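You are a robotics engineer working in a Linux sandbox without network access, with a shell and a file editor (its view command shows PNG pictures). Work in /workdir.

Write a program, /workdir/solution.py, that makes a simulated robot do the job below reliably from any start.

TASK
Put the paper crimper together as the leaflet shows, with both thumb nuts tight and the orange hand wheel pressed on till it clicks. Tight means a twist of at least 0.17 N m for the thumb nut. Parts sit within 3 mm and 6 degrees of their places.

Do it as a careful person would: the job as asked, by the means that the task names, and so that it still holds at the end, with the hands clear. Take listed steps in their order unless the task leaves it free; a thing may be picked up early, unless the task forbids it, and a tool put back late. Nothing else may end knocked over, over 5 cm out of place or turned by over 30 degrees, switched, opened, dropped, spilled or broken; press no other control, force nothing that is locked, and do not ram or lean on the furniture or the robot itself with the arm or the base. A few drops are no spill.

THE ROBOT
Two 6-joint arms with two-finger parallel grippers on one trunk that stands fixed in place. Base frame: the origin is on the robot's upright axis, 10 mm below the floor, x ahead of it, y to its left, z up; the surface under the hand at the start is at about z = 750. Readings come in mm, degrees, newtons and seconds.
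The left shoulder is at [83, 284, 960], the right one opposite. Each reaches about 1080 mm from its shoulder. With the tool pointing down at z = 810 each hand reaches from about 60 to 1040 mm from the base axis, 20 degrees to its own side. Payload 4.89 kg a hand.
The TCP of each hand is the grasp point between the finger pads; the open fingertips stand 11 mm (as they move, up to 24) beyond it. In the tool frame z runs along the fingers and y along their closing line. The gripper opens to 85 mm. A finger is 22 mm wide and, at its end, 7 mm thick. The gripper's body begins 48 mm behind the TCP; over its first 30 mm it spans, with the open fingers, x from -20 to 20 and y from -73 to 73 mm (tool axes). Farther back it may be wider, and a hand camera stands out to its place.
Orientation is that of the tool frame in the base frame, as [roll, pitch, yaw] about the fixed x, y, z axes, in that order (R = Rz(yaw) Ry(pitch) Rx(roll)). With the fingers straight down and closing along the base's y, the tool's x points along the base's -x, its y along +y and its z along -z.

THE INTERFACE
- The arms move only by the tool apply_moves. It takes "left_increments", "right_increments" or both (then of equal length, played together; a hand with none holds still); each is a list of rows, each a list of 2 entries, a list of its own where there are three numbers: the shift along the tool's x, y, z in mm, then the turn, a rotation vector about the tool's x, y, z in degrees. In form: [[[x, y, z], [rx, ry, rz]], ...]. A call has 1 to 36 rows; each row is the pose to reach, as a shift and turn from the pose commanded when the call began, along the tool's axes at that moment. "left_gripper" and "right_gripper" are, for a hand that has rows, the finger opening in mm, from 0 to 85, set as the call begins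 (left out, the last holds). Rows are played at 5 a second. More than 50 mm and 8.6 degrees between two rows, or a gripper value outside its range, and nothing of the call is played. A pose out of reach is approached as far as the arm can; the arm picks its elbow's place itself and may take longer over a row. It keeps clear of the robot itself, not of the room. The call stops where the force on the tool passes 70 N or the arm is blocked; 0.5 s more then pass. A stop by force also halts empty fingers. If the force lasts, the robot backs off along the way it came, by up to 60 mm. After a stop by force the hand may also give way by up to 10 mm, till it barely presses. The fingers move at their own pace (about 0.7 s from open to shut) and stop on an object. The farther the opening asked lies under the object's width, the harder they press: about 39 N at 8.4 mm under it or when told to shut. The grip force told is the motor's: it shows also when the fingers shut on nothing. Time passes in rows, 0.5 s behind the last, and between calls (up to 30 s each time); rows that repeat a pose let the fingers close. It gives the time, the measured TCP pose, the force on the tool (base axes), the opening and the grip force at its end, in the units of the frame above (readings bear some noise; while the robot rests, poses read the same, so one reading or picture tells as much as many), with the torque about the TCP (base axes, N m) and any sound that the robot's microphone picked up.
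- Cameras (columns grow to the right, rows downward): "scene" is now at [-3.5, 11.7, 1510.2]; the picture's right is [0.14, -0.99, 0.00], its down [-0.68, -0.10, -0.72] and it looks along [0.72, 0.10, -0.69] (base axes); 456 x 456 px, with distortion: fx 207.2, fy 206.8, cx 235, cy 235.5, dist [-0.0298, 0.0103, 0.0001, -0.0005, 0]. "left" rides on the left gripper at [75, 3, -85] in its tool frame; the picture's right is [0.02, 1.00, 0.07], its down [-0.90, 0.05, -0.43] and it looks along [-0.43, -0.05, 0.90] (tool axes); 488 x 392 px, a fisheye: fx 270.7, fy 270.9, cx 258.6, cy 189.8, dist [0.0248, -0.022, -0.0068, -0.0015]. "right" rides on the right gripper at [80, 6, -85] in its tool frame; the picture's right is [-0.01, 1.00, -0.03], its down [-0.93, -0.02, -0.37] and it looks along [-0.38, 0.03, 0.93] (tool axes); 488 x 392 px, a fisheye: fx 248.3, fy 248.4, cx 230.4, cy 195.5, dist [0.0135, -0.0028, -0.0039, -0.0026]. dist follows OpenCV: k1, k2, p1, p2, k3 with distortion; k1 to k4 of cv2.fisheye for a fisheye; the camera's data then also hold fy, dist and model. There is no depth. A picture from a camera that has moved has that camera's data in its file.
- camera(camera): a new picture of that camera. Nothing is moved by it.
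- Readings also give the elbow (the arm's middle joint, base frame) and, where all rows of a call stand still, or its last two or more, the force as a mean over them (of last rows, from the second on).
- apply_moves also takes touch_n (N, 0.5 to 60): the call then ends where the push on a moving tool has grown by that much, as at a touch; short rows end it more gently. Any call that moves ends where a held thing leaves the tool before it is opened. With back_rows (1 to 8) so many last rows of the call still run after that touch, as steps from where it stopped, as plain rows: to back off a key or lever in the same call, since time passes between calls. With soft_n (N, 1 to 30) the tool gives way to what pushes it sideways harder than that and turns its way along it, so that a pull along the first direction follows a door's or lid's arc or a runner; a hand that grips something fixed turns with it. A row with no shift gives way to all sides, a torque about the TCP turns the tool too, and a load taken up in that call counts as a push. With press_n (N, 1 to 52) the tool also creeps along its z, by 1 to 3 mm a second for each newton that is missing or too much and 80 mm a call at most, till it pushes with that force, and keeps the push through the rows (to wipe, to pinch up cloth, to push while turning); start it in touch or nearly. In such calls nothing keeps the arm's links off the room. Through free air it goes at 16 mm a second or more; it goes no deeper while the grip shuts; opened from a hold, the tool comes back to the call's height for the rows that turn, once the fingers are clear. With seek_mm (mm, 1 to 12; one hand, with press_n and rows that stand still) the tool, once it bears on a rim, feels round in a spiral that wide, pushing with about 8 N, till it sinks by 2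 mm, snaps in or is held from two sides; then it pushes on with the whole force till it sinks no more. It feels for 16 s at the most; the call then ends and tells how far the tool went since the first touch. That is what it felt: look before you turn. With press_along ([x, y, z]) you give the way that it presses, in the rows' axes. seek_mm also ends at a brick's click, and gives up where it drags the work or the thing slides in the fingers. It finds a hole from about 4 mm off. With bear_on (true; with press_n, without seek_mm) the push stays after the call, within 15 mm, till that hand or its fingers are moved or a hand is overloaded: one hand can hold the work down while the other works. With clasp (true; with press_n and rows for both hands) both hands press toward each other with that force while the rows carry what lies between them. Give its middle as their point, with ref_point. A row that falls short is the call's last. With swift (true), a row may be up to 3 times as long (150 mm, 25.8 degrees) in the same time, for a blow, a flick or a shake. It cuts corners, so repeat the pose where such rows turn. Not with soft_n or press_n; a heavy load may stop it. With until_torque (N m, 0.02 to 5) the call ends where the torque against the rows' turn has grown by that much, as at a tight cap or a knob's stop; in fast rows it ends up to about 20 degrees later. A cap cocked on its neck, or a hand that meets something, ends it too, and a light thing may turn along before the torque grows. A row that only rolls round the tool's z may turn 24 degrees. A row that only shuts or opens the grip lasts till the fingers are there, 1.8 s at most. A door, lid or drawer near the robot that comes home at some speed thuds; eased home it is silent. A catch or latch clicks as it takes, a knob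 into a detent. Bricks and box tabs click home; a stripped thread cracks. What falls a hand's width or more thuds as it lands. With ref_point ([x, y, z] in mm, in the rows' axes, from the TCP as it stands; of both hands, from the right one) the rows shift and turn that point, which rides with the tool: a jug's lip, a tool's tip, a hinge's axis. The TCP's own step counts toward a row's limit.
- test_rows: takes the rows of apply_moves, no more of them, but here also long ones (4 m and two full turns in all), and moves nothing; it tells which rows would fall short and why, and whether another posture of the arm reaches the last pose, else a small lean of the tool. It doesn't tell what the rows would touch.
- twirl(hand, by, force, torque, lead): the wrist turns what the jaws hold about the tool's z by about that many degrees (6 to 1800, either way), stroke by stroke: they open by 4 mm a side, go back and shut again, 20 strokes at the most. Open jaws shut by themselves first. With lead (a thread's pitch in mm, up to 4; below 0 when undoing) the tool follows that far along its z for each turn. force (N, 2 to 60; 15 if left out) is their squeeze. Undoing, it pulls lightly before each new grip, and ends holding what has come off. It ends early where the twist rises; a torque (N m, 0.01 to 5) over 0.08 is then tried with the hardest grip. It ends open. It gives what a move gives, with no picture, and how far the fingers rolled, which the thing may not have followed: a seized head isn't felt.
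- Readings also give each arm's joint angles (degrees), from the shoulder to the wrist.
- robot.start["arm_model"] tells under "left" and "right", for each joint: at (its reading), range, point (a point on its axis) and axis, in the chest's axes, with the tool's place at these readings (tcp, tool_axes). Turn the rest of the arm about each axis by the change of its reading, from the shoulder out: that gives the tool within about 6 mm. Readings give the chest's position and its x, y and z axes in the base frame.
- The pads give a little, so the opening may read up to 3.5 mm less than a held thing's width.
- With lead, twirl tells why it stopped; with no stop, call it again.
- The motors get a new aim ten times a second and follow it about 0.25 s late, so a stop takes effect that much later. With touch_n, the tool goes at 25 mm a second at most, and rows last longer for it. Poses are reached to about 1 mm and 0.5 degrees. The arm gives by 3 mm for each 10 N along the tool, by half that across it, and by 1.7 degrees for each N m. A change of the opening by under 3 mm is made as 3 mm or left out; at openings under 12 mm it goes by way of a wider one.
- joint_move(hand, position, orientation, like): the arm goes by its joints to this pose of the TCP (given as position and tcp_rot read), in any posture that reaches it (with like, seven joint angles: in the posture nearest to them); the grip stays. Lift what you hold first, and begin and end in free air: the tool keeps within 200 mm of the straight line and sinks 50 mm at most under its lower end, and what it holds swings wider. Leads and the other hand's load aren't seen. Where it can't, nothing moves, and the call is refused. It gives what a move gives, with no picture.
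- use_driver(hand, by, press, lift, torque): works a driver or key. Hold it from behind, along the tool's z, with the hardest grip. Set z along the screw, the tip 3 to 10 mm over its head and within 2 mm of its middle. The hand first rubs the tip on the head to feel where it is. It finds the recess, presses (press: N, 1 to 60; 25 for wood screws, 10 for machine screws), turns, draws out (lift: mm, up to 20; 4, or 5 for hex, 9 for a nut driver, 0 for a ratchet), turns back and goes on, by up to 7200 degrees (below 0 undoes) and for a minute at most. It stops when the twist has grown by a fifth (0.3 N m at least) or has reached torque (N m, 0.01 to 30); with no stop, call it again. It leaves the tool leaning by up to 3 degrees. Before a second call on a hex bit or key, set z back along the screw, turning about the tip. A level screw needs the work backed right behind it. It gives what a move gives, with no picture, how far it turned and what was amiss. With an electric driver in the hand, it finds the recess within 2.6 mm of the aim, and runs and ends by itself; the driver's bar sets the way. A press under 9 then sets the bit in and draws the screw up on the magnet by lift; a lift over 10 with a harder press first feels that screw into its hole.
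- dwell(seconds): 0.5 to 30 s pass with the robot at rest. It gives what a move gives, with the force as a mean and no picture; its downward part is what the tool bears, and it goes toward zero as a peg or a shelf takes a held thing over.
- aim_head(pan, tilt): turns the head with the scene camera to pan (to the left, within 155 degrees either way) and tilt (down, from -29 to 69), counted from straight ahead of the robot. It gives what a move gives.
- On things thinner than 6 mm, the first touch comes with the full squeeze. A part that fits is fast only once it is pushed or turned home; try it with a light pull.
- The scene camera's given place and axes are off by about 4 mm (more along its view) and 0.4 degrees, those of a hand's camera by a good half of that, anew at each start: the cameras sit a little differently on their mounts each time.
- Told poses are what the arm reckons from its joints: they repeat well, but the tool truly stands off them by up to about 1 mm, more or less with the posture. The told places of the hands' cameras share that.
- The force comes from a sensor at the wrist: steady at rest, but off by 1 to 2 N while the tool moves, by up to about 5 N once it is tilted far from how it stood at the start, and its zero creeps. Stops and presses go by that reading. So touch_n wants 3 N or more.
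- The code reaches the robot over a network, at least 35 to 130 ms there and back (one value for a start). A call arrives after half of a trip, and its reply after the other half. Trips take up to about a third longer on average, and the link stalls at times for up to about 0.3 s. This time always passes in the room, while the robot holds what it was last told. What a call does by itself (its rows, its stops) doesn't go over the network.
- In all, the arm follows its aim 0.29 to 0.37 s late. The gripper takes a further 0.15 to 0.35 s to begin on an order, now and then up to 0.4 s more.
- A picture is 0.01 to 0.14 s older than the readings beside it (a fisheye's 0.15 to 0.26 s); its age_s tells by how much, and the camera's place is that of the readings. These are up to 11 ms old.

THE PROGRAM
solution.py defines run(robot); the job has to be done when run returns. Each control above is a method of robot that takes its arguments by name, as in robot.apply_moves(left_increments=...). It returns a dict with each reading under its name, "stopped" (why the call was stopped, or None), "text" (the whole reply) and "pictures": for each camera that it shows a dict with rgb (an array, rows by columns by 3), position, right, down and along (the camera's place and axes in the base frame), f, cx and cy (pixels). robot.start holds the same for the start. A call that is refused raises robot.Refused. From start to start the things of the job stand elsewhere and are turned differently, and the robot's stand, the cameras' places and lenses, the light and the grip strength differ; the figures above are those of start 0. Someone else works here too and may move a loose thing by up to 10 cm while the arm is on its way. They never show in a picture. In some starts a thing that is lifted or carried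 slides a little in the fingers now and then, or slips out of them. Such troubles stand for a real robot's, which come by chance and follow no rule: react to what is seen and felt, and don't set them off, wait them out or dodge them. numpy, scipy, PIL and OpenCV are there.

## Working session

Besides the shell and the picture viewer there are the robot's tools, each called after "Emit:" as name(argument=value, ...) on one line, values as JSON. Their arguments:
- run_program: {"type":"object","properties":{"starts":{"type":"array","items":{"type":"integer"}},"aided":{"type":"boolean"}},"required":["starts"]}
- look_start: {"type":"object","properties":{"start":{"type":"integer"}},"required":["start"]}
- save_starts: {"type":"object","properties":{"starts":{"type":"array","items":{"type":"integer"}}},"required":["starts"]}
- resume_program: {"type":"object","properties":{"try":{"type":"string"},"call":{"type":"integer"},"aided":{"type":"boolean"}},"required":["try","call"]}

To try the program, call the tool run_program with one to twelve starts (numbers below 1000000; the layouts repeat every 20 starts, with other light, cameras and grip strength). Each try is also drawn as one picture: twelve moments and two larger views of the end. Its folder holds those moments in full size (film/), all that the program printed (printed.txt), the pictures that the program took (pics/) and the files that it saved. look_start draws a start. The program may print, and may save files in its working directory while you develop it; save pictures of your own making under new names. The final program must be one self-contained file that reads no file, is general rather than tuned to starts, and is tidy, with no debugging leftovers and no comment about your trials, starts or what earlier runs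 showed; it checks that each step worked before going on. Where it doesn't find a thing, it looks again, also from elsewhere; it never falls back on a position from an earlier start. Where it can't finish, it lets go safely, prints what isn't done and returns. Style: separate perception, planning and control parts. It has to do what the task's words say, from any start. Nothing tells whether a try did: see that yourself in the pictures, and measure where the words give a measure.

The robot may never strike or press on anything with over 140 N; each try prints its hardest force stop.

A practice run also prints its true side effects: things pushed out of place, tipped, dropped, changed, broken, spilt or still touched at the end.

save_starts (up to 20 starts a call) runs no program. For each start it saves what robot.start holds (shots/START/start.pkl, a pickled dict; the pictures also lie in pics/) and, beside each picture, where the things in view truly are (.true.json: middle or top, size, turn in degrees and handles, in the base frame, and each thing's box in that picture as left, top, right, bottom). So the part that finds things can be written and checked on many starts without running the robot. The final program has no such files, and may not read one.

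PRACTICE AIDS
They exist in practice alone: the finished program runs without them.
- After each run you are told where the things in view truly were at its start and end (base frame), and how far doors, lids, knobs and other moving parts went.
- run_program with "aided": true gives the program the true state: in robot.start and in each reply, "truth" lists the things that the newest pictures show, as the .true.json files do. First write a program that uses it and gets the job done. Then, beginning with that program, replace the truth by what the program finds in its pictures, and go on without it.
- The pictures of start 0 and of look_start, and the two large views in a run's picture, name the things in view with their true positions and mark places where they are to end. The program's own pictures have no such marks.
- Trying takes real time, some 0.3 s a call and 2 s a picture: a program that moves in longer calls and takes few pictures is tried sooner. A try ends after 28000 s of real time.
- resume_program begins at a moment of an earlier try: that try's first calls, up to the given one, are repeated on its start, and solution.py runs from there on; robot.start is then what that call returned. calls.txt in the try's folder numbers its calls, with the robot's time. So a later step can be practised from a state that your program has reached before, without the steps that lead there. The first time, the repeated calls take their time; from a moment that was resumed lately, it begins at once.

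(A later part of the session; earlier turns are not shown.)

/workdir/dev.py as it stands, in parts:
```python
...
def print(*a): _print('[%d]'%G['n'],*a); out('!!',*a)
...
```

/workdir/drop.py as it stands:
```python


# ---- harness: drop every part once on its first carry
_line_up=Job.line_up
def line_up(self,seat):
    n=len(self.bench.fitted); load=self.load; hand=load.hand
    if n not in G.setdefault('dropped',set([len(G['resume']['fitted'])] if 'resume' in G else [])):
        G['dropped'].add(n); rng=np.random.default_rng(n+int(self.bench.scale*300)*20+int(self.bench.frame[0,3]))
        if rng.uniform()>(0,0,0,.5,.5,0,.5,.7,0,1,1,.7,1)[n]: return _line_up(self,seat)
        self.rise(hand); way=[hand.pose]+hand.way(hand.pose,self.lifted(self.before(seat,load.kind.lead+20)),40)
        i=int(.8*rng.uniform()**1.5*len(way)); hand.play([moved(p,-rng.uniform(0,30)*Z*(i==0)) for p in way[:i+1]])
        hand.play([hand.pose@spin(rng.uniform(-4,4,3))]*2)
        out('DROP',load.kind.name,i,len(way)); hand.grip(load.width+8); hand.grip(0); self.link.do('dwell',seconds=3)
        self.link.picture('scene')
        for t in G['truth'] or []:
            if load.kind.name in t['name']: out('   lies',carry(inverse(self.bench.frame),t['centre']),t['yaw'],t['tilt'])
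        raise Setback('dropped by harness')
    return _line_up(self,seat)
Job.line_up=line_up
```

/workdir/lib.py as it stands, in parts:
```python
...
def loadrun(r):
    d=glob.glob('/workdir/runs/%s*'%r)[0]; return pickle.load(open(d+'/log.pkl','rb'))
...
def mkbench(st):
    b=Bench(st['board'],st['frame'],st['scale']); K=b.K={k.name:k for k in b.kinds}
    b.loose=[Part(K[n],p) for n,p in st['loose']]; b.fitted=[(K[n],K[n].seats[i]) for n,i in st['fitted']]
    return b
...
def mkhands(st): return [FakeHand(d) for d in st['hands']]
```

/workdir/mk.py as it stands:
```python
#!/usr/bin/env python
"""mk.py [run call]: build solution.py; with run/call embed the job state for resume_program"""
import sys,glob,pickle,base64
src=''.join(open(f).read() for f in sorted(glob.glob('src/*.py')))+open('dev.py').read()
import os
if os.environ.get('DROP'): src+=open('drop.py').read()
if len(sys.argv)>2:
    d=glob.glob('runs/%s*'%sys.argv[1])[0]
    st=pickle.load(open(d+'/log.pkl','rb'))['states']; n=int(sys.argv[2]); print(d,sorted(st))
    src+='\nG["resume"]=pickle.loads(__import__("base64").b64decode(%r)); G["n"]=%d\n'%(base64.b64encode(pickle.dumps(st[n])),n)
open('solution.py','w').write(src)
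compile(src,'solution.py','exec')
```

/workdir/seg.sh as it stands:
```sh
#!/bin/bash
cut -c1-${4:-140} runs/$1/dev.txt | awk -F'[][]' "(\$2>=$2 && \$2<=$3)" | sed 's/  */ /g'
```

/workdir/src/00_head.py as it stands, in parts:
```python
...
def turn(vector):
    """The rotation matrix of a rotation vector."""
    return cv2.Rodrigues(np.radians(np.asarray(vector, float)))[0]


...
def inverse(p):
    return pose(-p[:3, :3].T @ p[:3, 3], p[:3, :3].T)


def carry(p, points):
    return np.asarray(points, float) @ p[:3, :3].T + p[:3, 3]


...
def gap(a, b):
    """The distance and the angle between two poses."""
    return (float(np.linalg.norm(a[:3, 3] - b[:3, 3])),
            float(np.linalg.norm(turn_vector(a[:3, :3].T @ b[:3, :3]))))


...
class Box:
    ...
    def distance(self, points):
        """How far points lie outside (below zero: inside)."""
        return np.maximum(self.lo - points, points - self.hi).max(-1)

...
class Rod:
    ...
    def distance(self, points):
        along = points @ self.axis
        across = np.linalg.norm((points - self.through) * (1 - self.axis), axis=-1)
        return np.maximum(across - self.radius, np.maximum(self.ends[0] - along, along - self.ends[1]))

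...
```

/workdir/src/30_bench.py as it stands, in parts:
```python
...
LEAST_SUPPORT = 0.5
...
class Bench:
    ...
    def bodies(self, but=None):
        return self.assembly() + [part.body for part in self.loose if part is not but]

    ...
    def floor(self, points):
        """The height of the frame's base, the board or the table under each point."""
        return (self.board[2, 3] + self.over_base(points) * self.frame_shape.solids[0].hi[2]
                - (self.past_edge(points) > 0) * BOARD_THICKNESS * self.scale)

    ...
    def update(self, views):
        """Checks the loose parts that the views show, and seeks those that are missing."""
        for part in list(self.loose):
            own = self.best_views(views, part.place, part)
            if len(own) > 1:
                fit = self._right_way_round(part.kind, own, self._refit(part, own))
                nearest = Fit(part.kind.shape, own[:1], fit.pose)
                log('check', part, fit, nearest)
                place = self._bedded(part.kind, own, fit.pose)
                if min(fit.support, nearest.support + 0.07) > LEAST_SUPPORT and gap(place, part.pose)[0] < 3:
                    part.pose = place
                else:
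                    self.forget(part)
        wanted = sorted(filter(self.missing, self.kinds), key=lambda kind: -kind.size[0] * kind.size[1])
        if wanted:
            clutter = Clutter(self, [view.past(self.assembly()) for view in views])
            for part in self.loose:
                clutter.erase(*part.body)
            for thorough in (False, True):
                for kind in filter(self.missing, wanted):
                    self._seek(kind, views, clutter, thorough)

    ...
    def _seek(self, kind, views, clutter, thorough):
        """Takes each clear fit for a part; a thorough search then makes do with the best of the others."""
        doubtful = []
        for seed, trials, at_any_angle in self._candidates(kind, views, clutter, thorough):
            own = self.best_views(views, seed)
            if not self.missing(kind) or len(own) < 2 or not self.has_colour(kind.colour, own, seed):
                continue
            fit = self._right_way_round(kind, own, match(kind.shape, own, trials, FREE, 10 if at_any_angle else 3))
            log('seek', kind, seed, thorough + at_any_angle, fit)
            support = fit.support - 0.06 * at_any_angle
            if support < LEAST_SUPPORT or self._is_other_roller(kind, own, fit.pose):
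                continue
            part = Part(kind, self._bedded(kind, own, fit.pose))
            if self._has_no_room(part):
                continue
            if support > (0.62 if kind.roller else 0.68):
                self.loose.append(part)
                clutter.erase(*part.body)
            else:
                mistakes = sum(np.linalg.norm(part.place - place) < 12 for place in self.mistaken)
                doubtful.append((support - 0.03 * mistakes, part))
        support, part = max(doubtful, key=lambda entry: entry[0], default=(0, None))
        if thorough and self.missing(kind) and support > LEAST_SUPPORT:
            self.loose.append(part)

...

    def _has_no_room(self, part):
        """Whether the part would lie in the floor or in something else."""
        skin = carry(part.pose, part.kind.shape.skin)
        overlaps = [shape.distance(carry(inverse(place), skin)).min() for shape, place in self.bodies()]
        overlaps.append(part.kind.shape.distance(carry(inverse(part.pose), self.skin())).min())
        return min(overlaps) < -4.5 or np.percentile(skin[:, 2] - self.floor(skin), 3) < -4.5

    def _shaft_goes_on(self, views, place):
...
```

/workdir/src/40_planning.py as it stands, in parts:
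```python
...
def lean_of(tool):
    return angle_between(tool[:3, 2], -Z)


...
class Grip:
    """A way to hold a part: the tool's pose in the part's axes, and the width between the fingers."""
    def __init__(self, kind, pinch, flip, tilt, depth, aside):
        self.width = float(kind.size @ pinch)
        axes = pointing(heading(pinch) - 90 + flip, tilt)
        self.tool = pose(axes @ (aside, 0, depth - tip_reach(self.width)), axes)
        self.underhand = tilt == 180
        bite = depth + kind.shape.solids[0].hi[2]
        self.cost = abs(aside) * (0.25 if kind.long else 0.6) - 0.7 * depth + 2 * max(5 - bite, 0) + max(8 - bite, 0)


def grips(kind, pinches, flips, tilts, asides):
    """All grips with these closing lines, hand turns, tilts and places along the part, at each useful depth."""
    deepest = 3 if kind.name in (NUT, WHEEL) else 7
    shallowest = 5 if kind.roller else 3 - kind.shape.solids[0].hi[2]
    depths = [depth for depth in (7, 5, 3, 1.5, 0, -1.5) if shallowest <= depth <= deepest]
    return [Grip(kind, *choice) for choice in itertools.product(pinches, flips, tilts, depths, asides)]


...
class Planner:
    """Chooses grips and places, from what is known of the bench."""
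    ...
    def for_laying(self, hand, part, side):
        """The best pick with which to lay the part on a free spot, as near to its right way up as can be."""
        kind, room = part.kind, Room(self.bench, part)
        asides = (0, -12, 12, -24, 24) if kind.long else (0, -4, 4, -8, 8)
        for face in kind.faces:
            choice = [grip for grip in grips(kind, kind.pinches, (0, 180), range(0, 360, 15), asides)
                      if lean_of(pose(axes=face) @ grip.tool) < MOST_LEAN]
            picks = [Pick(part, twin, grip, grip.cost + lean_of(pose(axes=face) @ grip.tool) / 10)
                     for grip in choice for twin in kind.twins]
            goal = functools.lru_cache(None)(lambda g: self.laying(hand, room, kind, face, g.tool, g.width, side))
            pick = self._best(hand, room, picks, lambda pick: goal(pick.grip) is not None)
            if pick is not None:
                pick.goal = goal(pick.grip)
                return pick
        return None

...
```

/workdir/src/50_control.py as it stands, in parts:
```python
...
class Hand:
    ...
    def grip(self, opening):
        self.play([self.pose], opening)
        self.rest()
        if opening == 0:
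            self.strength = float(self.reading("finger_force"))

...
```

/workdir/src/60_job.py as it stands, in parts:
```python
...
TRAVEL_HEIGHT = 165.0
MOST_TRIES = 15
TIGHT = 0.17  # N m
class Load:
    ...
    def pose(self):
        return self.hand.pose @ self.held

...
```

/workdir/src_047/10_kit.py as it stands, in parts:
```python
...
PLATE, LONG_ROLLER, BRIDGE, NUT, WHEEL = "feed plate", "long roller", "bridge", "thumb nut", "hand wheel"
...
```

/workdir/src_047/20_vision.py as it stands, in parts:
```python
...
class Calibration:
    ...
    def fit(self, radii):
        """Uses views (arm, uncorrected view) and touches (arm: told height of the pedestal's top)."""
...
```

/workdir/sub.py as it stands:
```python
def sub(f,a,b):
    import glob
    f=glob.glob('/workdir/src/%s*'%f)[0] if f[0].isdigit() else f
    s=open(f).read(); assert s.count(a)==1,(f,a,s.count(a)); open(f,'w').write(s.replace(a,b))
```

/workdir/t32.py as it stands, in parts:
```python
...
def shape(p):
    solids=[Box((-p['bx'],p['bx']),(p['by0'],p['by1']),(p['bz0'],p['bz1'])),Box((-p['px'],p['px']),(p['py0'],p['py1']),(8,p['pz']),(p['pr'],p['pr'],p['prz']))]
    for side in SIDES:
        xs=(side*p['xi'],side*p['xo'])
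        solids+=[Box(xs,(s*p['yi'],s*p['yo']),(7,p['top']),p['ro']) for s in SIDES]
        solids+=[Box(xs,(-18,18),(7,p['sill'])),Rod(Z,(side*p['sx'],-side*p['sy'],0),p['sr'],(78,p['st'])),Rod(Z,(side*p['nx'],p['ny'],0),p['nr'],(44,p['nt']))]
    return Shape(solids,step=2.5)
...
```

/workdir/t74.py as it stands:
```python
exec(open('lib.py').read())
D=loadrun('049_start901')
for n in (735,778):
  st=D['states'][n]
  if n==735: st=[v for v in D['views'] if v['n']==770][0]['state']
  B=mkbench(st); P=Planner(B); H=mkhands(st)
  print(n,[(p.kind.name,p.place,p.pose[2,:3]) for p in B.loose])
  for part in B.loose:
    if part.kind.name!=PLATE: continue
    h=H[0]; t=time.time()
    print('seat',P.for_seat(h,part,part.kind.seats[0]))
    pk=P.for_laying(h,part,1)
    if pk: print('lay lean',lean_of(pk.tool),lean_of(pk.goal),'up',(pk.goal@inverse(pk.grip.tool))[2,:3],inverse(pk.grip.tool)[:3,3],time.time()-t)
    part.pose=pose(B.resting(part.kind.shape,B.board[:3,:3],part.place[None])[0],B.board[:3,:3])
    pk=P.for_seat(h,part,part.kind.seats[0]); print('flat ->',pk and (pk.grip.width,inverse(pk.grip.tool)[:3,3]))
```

```bash
cd /workdir && cp -r src src_049 && python - <<'E'
from sub import sub
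sub('40','''        for face in kind.faces:
            choice =''','''        tips = (0, 30, -30) if kind.name == PLATE else [0]  # set down on a long edge, it sinks onto its face
        for face in [turn(tip * X) @ face for face in kind.faces for tip in tips]:
            choice =''')
E
python t74.py && python mk.py 049_start901 656
```

```text
735 [('hand wheel', array([ 373.61, -292.69,  758.91]), array([-0., -0.,  1.]))]
778 [('hand wheel', array([ 373.61, -292.69,  758.91]), array([-0., -0.,  1.])), ('feed plate', array([358.77, 231.95, 764.88]), array([ 0.,  1., -0.]))]
seat None
lay lean 15.100000000424657 45.00643889728372 up [-0.    0.5   0.87] [-0.  -0.   8.9] 4.89137601852417
flat -> (69.08341569803285, array([ 0. ,  0. , 12.9]))
runs/049_start901 [68, 106, 144, 184, 228, 235, 280, 317, 359, 396, 433, 471, 540, 656, 692, 735, 778, 802, 822, 842, 862, 883, 903, 923, 943, 963, 980]
```

Emit:
resume_program(try="049_start901", call=656)

```text
start 901: the program ran to its end; ended at 2671 s after 546 calls; force stops 0; side effects: none; picture: runs/050_start901/film.png
truly, at the start (base frame, mm): brass bearing middle [408.0, -121.0, 756.0], turned -11.0 degrees; brass bearing middle [595.0, 17.0, 756.0], turned -147.0 degrees; white bearing middle [443.0, 209.0, 761.0], turned -28.0 degrees; white bearing middle [616.0, 124.0, 761.0], turned -11.0 degrees; black bearing middle [430.0, 253.0, 757.0], turned 174.0 degrees; black bearing middle [296.0, 6.0, 746.0], turned 129.0 degrees; long roller middle [521.0, 214.0, 765.0], turned -2.0 degrees; short roller middle [588.0, 219.0, 765.0], turned -2.0 degrees; crimper bridge middle [575.0, -209.0, 760.0], turned -109.0 degrees; feed plate middle [479.0, -181.0, 761.0], turned 80.0 degrees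; hand wheel middle [374.0, -293.0, 759.0], turned 85.0 degrees; thumb nut middle [417.0, -228.0, 756.0], turned 54.0 degrees; thumb nut middle [399.0, -13.0, 756.0], turned -173.0 degrees; leaflet middle [771.0, -83.0, 871.0], turned -87.0 degrees; crimper frame middle [496.0, 1.0, 797.0], turned -92.0 degrees; blue project board middle [471.0, 2.0, 752.0], turned -92.0 degrees
truly, at the end (base frame, mm): brass bearing middle [512.0, -47.0, 781.0], turned -92.0 degrees; brass bearing middle [515.0, 68.0, 781.0], turned -92.0 degrees; white bearing middle [512.0, -47.0, 799.0], turned -91.0 degrees; white bearing middle [515.0, 68.0, 799.0], turned 88.0 degrees; black bearing middle [515.0, 68.0, 818.0], turned 88.0 degrees; black bearing middle [512.0, -47.0, 818.0], turned 88.0 degrees; long roller middle [513.0, 4.0, 787.0], turned -2.0 degrees; crimper bridge middle [513.0, 11.0, 830.0], turned -92.0 degrees; feed plate middle [355.0, -163.0, 755.0], turned 88.0 degrees; hand wheel middle [374.0, -293.0, 759.0], turned 85.0 degrees; thumb nut middle [533.0, 67.0, 841.0], turned 163.0 degrees; thumb nut middle [494.0, -47.0, 841.0], turned -168.0 degrees; crimper frame middle [500.0, 11.0, 797.0], turned -92.0 degrees; blue project board middle [471.0, 2.0, 752.0], turned -92.0 degrees
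[692] feed plate: it is not where it was
[723] feed plate: it is not where it was
[759] feed plate: the fingers did not close on it squarely
[793] feed plate: it is not where it was
[824] feed plate: it is not where it was
[834] feed plate: it is not where it was
[899] feed plate: it is not where it was
[944] feed plate: the fingers did not close on it squarely
[978] feed plate: it is not where it was
[1017] feed plate: the fingers did not close on it squarely
[1054] feed plate: it is not between the fingers
[1107] feed plate: it is not where it was
[1200] Not finished: the feed plate could not be fitted. Still to be fitted: feed plate, hand wheel.
```

```bash
cd /workdir && ./seg.sh 050_start901 0 2000 150 | grep -v " bed \|unreach" | awk '!/ seek / || $0 ~ /sup 0.(5[5-9]|[6-9])/' | head -150
```

```text
[656] ATTEMPT feed plate t 1264.1 cpu 1
[662] frame [-0.3 -0.1] -0.1 sup 0.72
[662] at seat 0.48 [-6. -1.6 10.1]
[677] seek feed plate [678.8 78.1 744.7] 1 sup 0.55 tilt 170
[677] seek feed plate [595. -65. 839.9] 2 sup 0.66 tilt 51
[677] seek feed plate [ 601.2 -108.1 835.2] 2 sup 0.65 tilt 51
[692] check feed plate [595. -65. 839.9] sup 0.28 0.25 [-4.1 -0.8 -1.2] [ 104.8 -40.8 -139.3]
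[692] !! feed plate: it is not where it was
[692] ATTEMPT feed plate t 1329.4 cpu 29
[699] frame [0.5 0. ] -0.2 sup 0.76
[699] at seat 0.44 [-7. -6.3 -0.2]
[714] seek feed plate [484.6 0.2 779.4] 2 sup 0.71 tilt 81
[723] seek feed plate [485.2 2.2 808.9] 2 sup 0.62 tilt 77
[723] seek feed plate [593.6 177.7 754.9] 2 sup 0.55 tilt 39
[723] !! feed plate: it is not where it was
[723] ATTEMPT feed plate t 1423.0 cpu 84
[755] lies 0.53 0.21 0.27
[757] closed 42.10 69.08
[759] !! feed plate: the fingers did not close on it squarely
[759] ATTEMPT feed plate t 1518.1 cpu 149
[766] frame [-1.3 -0.2] 0.3 sup 0.72
[766] at seat 0.49 [-5.7 -1.7 10.5]
[781] check hand wheel [ 373.7 -292.7 758.9] sup 0.95 0.95 [ 0.6 -1.4 -1.6] [ 1.2 0. -0. ]
[781] seek feed plate [ 596.3 -104.2 840.9] 2 sup 0.66 tilt 51
[781] seek feed plate [ 597.2 -108.7 840.1] 2 sup 0.70 tilt 51
[793] check feed plate [ 597.2 -108.7 840.1] sup 0.31 0.38 [-0.3 5.6 -4. ] [-111.1 31. 134. ]
[793] !! feed plate: it is not where it was
[793] ATTEMPT feed plate t 1582.7 cpu 181
[800] frame [ 0.2 -0.1] -0.1 sup 0.76
[800] at seat 0.43 [-8.8 -5.8 -3.1]
[815] seek feed plate [525.4 249.1 762.7] 2 sup 0.56 tilt 142
[824] check feed plate [673.1 76.7 751.4] sup 0.40 0.56 [ 7.6 4.2 -3.5] [ -3. -19.8 0.9]
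[824] !! feed plate: it is not where it was
[824] ATTEMPT feed plate t 1659.2 cpu 214
[834] check feed plate [668. 85.1 759.5] sup 0.32 0.30 [-0.3 2.9 2.1] [-22. -6. 178.3]
[834] !! feed plate: it is not where it was
[834] ATTEMPT feed plate t 1685.4 cpu 226
[841] frame [-0.3 0.1] 0.1 sup 0.72
[841] at seat 0.46 [-7. -1.7 11.3]
[856] seek feed plate [676. 80.5 748.2] 0 sup 0.55 tilt 169
[856] seek feed plate [678. 78.1 745.5] 1 sup 0.55 tilt 171
[856] seek feed plate [ 607.1 -109.4 835.2] 2 sup 0.57 tilt 58
[860] ATTEMPT feed plate t 1763.5 cpu 254
[867] frame [0. 0.1] -0.0 sup 0.71
[867] at seat 0.51 [-5.2 -1.9 11.1]
[882] seek feed plate [593.3 -80.9 848.8] 2 sup 0.68 tilt 49
[882] seek feed plate [ 597.7 -115.1 845. ] 2 sup 0.65 tilt 49
[882] seek feed plate [483.4 -1. 784.8] 2 sup 0.70 tilt 82
[899] check feed plate [593.3 -80.9 848.8] sup 0.26 0.19 [ 8.7 -1.9 -0.3] [-0.7 4.3 -3.9]
[899] !! feed plate: it is not where it was
[899] ATTEMPT feed plate t 1828.9 cpu 287
[906] frame [ 0.4 -0.2] -0.2 sup 0.76
[906] at seat 0.44 [-8.2 -6. -2. ]
[921] seek feed plate [485. -3.1 782.3] 2 sup 0.64 tilt 75
[933] check feed plate [485. -3.1 782.3] sup 0.65 0.48 [-0.7 0.9 0.1] [1.4 2.5 0.2]
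[940] lies 0.49 0.17 0.16
[942] closed 71.00 69.08
[944] !! feed plate: the fingers did not close on it squarely
[944] ATTEMPT feed plate t 1977.5 cpu 376
[951] frame [-0.2 0. ] 0.2 sup 0.77
[951] at seat 0.44 [-7.1 -6.2 -0.6]
[966] seek feed plate [482.6 -6.7 790.1] 2 sup 0.62 tilt 75
[966] seek feed plate [525. 247.4 763.8] 2 sup 0.61 tilt 36
[978] check feed plate [482.6 -6.7 790.1] sup 0.63 0.48 [-4.8 1.1 -2.4] [ 36.5 -52.3 -167.7]
[978] !! feed plate: it is not where it was
[978] ATTEMPT feed plate t 2070.3 cpu 436
[985] frame [ 0.1 -0.1] -0.2 sup 0.75
[985] at seat 0.43 [-7.9 -6. -1.9]
[1000] seek feed plate [481.8 -1.9 777.7] 2 sup 0.76 tilt 90
[1008] check feed plate [482.3 -1.4 775.8] sup 0.80 0.79 [-0.5 -0.4 2.3] [-0.7 0.3 -0.2]
[1013] lies 0.71 1.09 0.17
[1015] closed 42.50 69.08
[1017] !! feed plate: the fingers did not close on it squarely
[1017] ATTEMPT feed plate t 2193.2 cpu 505
[1024] frame [2. 0.3] 0.8 sup 0.76
[1024] at seat 0.43 [-4.9 -2.8 10.2]
[1039] seek feed plate [484.1 -5.9 786. ] 2 sup 0.63 tilt 75
[1039] seek feed plate [525.9 248.7 762.6] 2 sup 0.63 tilt 35
[1054] lies 0.39 0.34 0.02
[1054] !! feed plate: it is not between the fingers
[1054] ATTEMPT feed plate t 2310.3 cpu 577
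[1061] frame [ 0.2 -0.2] -0.1 sup 0.76
[1061] at seat 0.43 [-7. -5.9 -0.2]
[1083] frame [-0.4 -0. ] 0.1 sup 0.71
[1083] at seat 0.47 [-5.7 -1.7 12.2]
[1098] seek feed plate [ 606.1 -105.9 841.1] 2 sup 0.59 tilt 53
[1098] seek feed plate [ 607.6 -116.6 839.7] 2 sup 0.57 tilt 54
[1098] seek feed plate [483.7 -9.7 777.2] 2 sup 0.73 tilt 83
[1107] check feed plate [482.3 -7.8 775.9] sup 0.77 0.72 [-0.1 3.9 1.4] [-0.6 0.3 -0.2]
[1107] !! feed plate: it is not where it was
[1107] ATTEMPT feed plate t 2444.4 cpu 639
[1114] frame [0.3 0. ] 0.1 sup 0.75
[1114] at seat 0.44 [-7.1 -6. 0. ]
[1129] seek feed plate [480.4 -9.9 779.9] 2 sup 0.66 tilt 105
[1136] frame [-0.1 -0.1] 0.1 sup 0.72
[1136] at seat 0.51 [-5.8 -1.7 12.1]
[1151] check hand wheel [ 373.9 -292.7 758.9] sup 0.95 0.95 [ 0.4 -1.8 -1.4] [ 0.6 -0.1 -0. ]
[1151] seek feed plate [590.6 -65.1 844.2] 2 sup 0.58 tilt 131
[1151] seek feed plate [ 600.6 -109.6 841.4] 2 sup 0.63 tilt 49
[1151] seek feed plate [484. -4.6 777.5] 2 sup 0.79 tilt 83
[1164] lies 0.61 0.20 0.09
[1166] TAKE feed plate right [482.3 -3.6 775.8] lean 15 hold [-12. 0. 8.9] open 83 w 69.0/69.1 err [-0.5 0.4 0.3] LAY
[1172] ATTEMPT feed plate t 2623.0 cpu 719
[1192] lies 0.84 0.41 0.16
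[1194] TAKE feed plate right [ 344.8 -150.1 765.6] lean 15 hold [-0. -0. 8.9] open 83 w 69.0/69.1 err [-0.1 -0.5 -0.3] LAY
[1200] !! Not finished: the feed plate could not be fitted. Still to be fitted: feed plate, hand wheel.
```

```bash
cd /workdir && python - <<'E'
from sub import sub
sub('40','''        bite = depth + kind.shape.solids[0].hi[2]
''','''        self.overlap = kind.size @ np.abs(axes[:, 0]) / 2 + 11 - abs(aside)  # of the pads' breadth with the part
        bite = depth + kind.shape.solids[0].hi[2]
''')
sub('40','''    return [Grip(kind, *choice) for choice in itertools.product(pinches, flips, tilts, depths, asides)]
''','''    choice = [Grip(kind, *values) for values in itertools.product(pinches, flips, tilts, depths, asides)]
    return [grip for grip in choice if grip.overlap > 7]
''')
sub('40','''(0, -12, 12, -24, 24) if kind.long''','''(0, -7, 7, -14, 14, -24, 24) if kind.long''')
sub('30','''            if self._has_no_room(part):''','''            if not self._can_lie_so(part):''')
sub('30','''    def _has_no_room(self, part):
        """Whether the part would lie in the floor or in something else."""
        skin = carry(part.pose, part.kind.shape.skin)
        overlaps = [shape.distance(carry(inverse(place), skin)).min() for shape, place in self.bodies()]
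        overlaps.append(part.kind.shape.distance(carry(inverse(part.pose), self.skin())).min())
        return min(overlaps) < -4.5 or np.percentile(skin[:, 2] - self.floor(skin), 3) < -4.5
''','''    def _can_lie_so(self, part):
        """Whether the part would neither float nor lie in the floor or in something else."""
        skin = carry(part.pose, part.kind.shape.skin)
        gaps = [shape.distance(carry(inverse(place), skin)).min() for shape, place in self.bodies()]
        gaps.append(part.kind.shape.distance(carry(inverse(part.pose), self.skin())).min())
        gaps.append(np.percentile(skin[:, 2] - self.floor(skin), 3))
        return -4.5 < min(gaps) < 25
''')
sub('30','''                if min(fit.support, nearest.support + 0.07) > LEAST_SUPPORT and gap(place, part.pose)[0] < 3:
''','''                least = LEAST_SUPPORT if gap(place, part.pose)[0] < 3 else 0.75
                if min(fit.support, nearest.support + 0.07) > least:
''')
sub('60','MOST_TRIES = 15','MOST_TRIES = 25')
E
cat > t75.py <<'E'
exec(open('lib.py').read())
D=loadrun('050_start901')
for n in (750,935,1010,1050,1160):
  vs=[v for v in D['views'] if v['n']<=n+3 and any(k==PLATE for k,_ in v['state']['loose'])]
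  st=vs[-1]['state']; B=mkbench(st); P=Planner(B); H=mkhands(st)
  for part in B.loose:
    if part.kind.name!=PLATE: continue
    print(vs[-1]['n'],carry(inverse(B.frame),part.place),part.pose[2,:3])
    for h in H:
      t=time.time(); pk=P.for_laying(h,part,h.side)
      if pk: print('  lay lean %.0f %.0f'%(lean_of(pk.tool),lean_of(pk.goal)),'up',(pk.goal@inverse(pk.grip.tool))[2,:3],inverse(pk.grip.tool)[:3,3],'%.0f s'%(time.time()-t))
E
python t75.py; python mk.py 049_start901 656 >/dev/null
```

```text
742 [ -0.64 -25.9   59.55] [-0.12  0.97  0.22]
  lay lean 28 15 up [-0.  1.  0.] [-7.   0.   8.9] 24 s
  lay lean 28 15 up [-0.  1.  0.] [-7.   0.   8.9] 32 s
933 [  5.5  -25.58  32.95] [ 0.15 -0.95  0.26]
  lay lean 32 15 up [-0.  1.  0.] [-7.   0.   8.9] 24 s
  lay lean 32 15 up [-0.  1.  0.] [-7.   0.   8.9] 35 s
1008 [  4.06 -28.35  26.47] [0. 1. 0.]
  lay lean 15 15 up [-0.  1.  0.] [-7.   0.   8.9] 18 s
  lay lean 15 15 up [-0.  1.  0.] [-7.   0.   8.9] 22 s
1049 [68.16  9.39 21.81] [ 0.04  1.   -0.02]
  lay lean 29 30 up [-0.  1.  0.] [ 0.  -0.   8.9] 25 s
  lay lean 29 30 up [-0.  1.  0.] [ 0.  -0.   8.9] 26 s
1159 [  4.72 -28.14  26.65] [ 0.   -1.    0.02]
  lay lean 16 15 up [-0.  1.  0.] [-7.   0.   8.9] 17 s
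  lay lean 16 15 up [-0.  1.  0.] [-7.   0.   8.9] 22 s
```

```bash
cd /workdir && python - <<'E'
from sub import sub
sub('30','-4.5 < min(gaps) < 25','-4.5 < min(gaps) < 12')
E
python mk.py 049_start901 656 >/dev/null
```

```text
(no output)
```

Emit:
resume_program(try="049_start901", call=656)

```text
start 901: the program ran to its end; ended at 1712 s after 221 calls; force stops 0; side effects: none; picture: runs/051_start901/film.png
truly, at the start (base frame, mm): brass bearing middle [408.0, -121.0, 756.0], turned -11.0 degrees; brass bearing middle [595.0, 17.0, 756.0], turned -147.0 degrees; white bearing middle [443.0, 209.0, 761.0], turned -28.0 degrees; white bearing middle [616.0, 124.0, 761.0], turned -11.0 degrees; black bearing middle [430.0, 253.0, 757.0], turned 174.0 degrees; black bearing middle [296.0, 6.0, 746.0], turned 129.0 degrees; long roller middle [521.0, 214.0, 765.0], turned -2.0 degrees; short roller middle [588.0, 219.0, 765.0], turned -2.0 degrees; crimper bridge middle [575.0, -209.0, 760.0], turned -109.0 degrees; feed plate middle [479.0, -181.0, 761.0], turned 80.0 degrees; hand wheel middle [374.0, -293.0, 759.0], turned 85.0 degrees; thumb nut middle [417.0, -228.0, 756.0], turned 54.0 degrees; thumb nut middle [399.0, -13.0, 756.0], turned -173.0 degrees; leaflet middle [771.0, -83.0, 871.0], turned -87.0 degrees; crimper frame middle [496.0, 1.0, 797.0], turned -92.0 degrees; blue project board middle [471.0, 2.0, 752.0], turned -92.0 degrees
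truly, at the end (base frame, mm): brass bearing middle [518.0, 44.0, 781.0], turned -95.0 degrees; white bearing middle [509.0, -71.0, 799.0], turned -95.0 degrees; black bearing middle [509.0, -71.0, 818.0], turned 85.0 degrees; long roller middle [513.0, -22.0, 787.0], turned -4.0 degrees; crimper bridge middle [513.0, -12.0, 830.0], turned -95.0 degrees; feed plate middle [469.0, -9.0, 799.0], turned 85.0 degrees; hand wheel middle [507.0, -95.0, 787.0], turned -4.0 degrees; thumb nut middle [536.0, 43.0, 841.0], turned 161.0 degrees; thumb nut middle [491.0, -69.0, 841.0], turned -171.0 degrees; crimper frame middle [500.0, -12.0, 797.0], turned -95.0 degrees; blue project board middle [471.0, 2.0, 752.0], turned -92.0 degrees
[687] feed plate: it is not where it was
```

```bash
cd /workdir && ./seg.sh 051_start901 0 2000 150 | grep -v " bed \|unreach\| seek \| press \| held " | head -50; python mk.py >/dev/null; cp -r src src_051
```

```text
[656] ATTEMPT feed plate t 1264.1 cpu 1
[662] frame [-0.4 0.3] 0.1 sup 0.73
[662] at seat 0.50 [-6. -1.8 11.2]
[687] check feed plate [678. 78. 744.1] sup 0.34 0.38 [ 3.1 -1.7 -5.3] [-0.8 -1.6 -0. ]
[687] !! feed plate: it is not where it was
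[687] ATTEMPT feed plate t 1328.2 cpu 31
[694] frame [ 0.4 -0.3] 0.0 sup 0.72
[694] at seat 0.49 [-7.4 -1.7 11.5]
[723] lies 0.58 0.38 0.11
[725] TAKE feed plate right [482.9 2.2 775.8] lean 15 hold [-7. 0. 8.9] open 83 w 69.0/69.1 err [ 0.1 -0.1 -0.2] LAY
[731] ATTEMPT feed plate t 1463.6 cpu 94
[749] lies 0.85 0.40 0.12
[751] TAKE feed plate right [ 344.7 -149. 765.6] lean 15 hold [-0. -0. 8.9] open 83 w 69.0/69.1 err [0.2 0.2 0.1] LAY
[757] ATTEMPT feed plate t 1508.0 cpu 106
[765] check hand wheel [ 374.4 -292.7 758.9] sup 0.95 0.94 [-0. -1.5 -1.6] [0.1 0.1 0. ]
[765] check feed plate [ 359.5 -163.6 762.9] sup 0.79 0.82 [-4.4 0.4 -6.9] [ -4.4 -28.7 1.3]
[778] lies 0.90 0.47 0.17
[780] TAKE feed plate right [ 355.4 -163.4 754.6] lean 0 hold [ 0. 0. 12.9] open 83 w 69.0/69.1 err [0.5 0.2 0.2] 
[786] stands 0.47 2.49 0.21
[793] frame [8.1 2.8] -1.5 sup 0.76
[805] insert feed plate (0, 0) short 0.3 [-0.8 -1.7 2.7]
[814] frame [0.4 0.4] -0.1 sup 0.73
[814] ATTEMPT hand wheel t 1609.6 cpu 124
[832] lies 0.92 0.50 0.23
[834] TAKE hand wheel right [ 374.3 -292.9 758.9] lean 25 hold [-0. 0. 19.1] open 54 w 40.2/40.3 err [-0.3 0.9 -0.1] 
[840] stands 0.95 1.30 0.38
[850] insert hand wheel (0, 0) short -0.5 [-1.6 -7.4 6.3]
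[864] apply_moves 1681.9 ['heard: snap']
[864] pressed 36.95 11.24
[876] frame [5.1 0.3] -0.4 sup 0.70
[876] seated hand wheel sup 0.92 [0.3 0.6 0.3] [ 0. -0.3 0.3] 0.5
```

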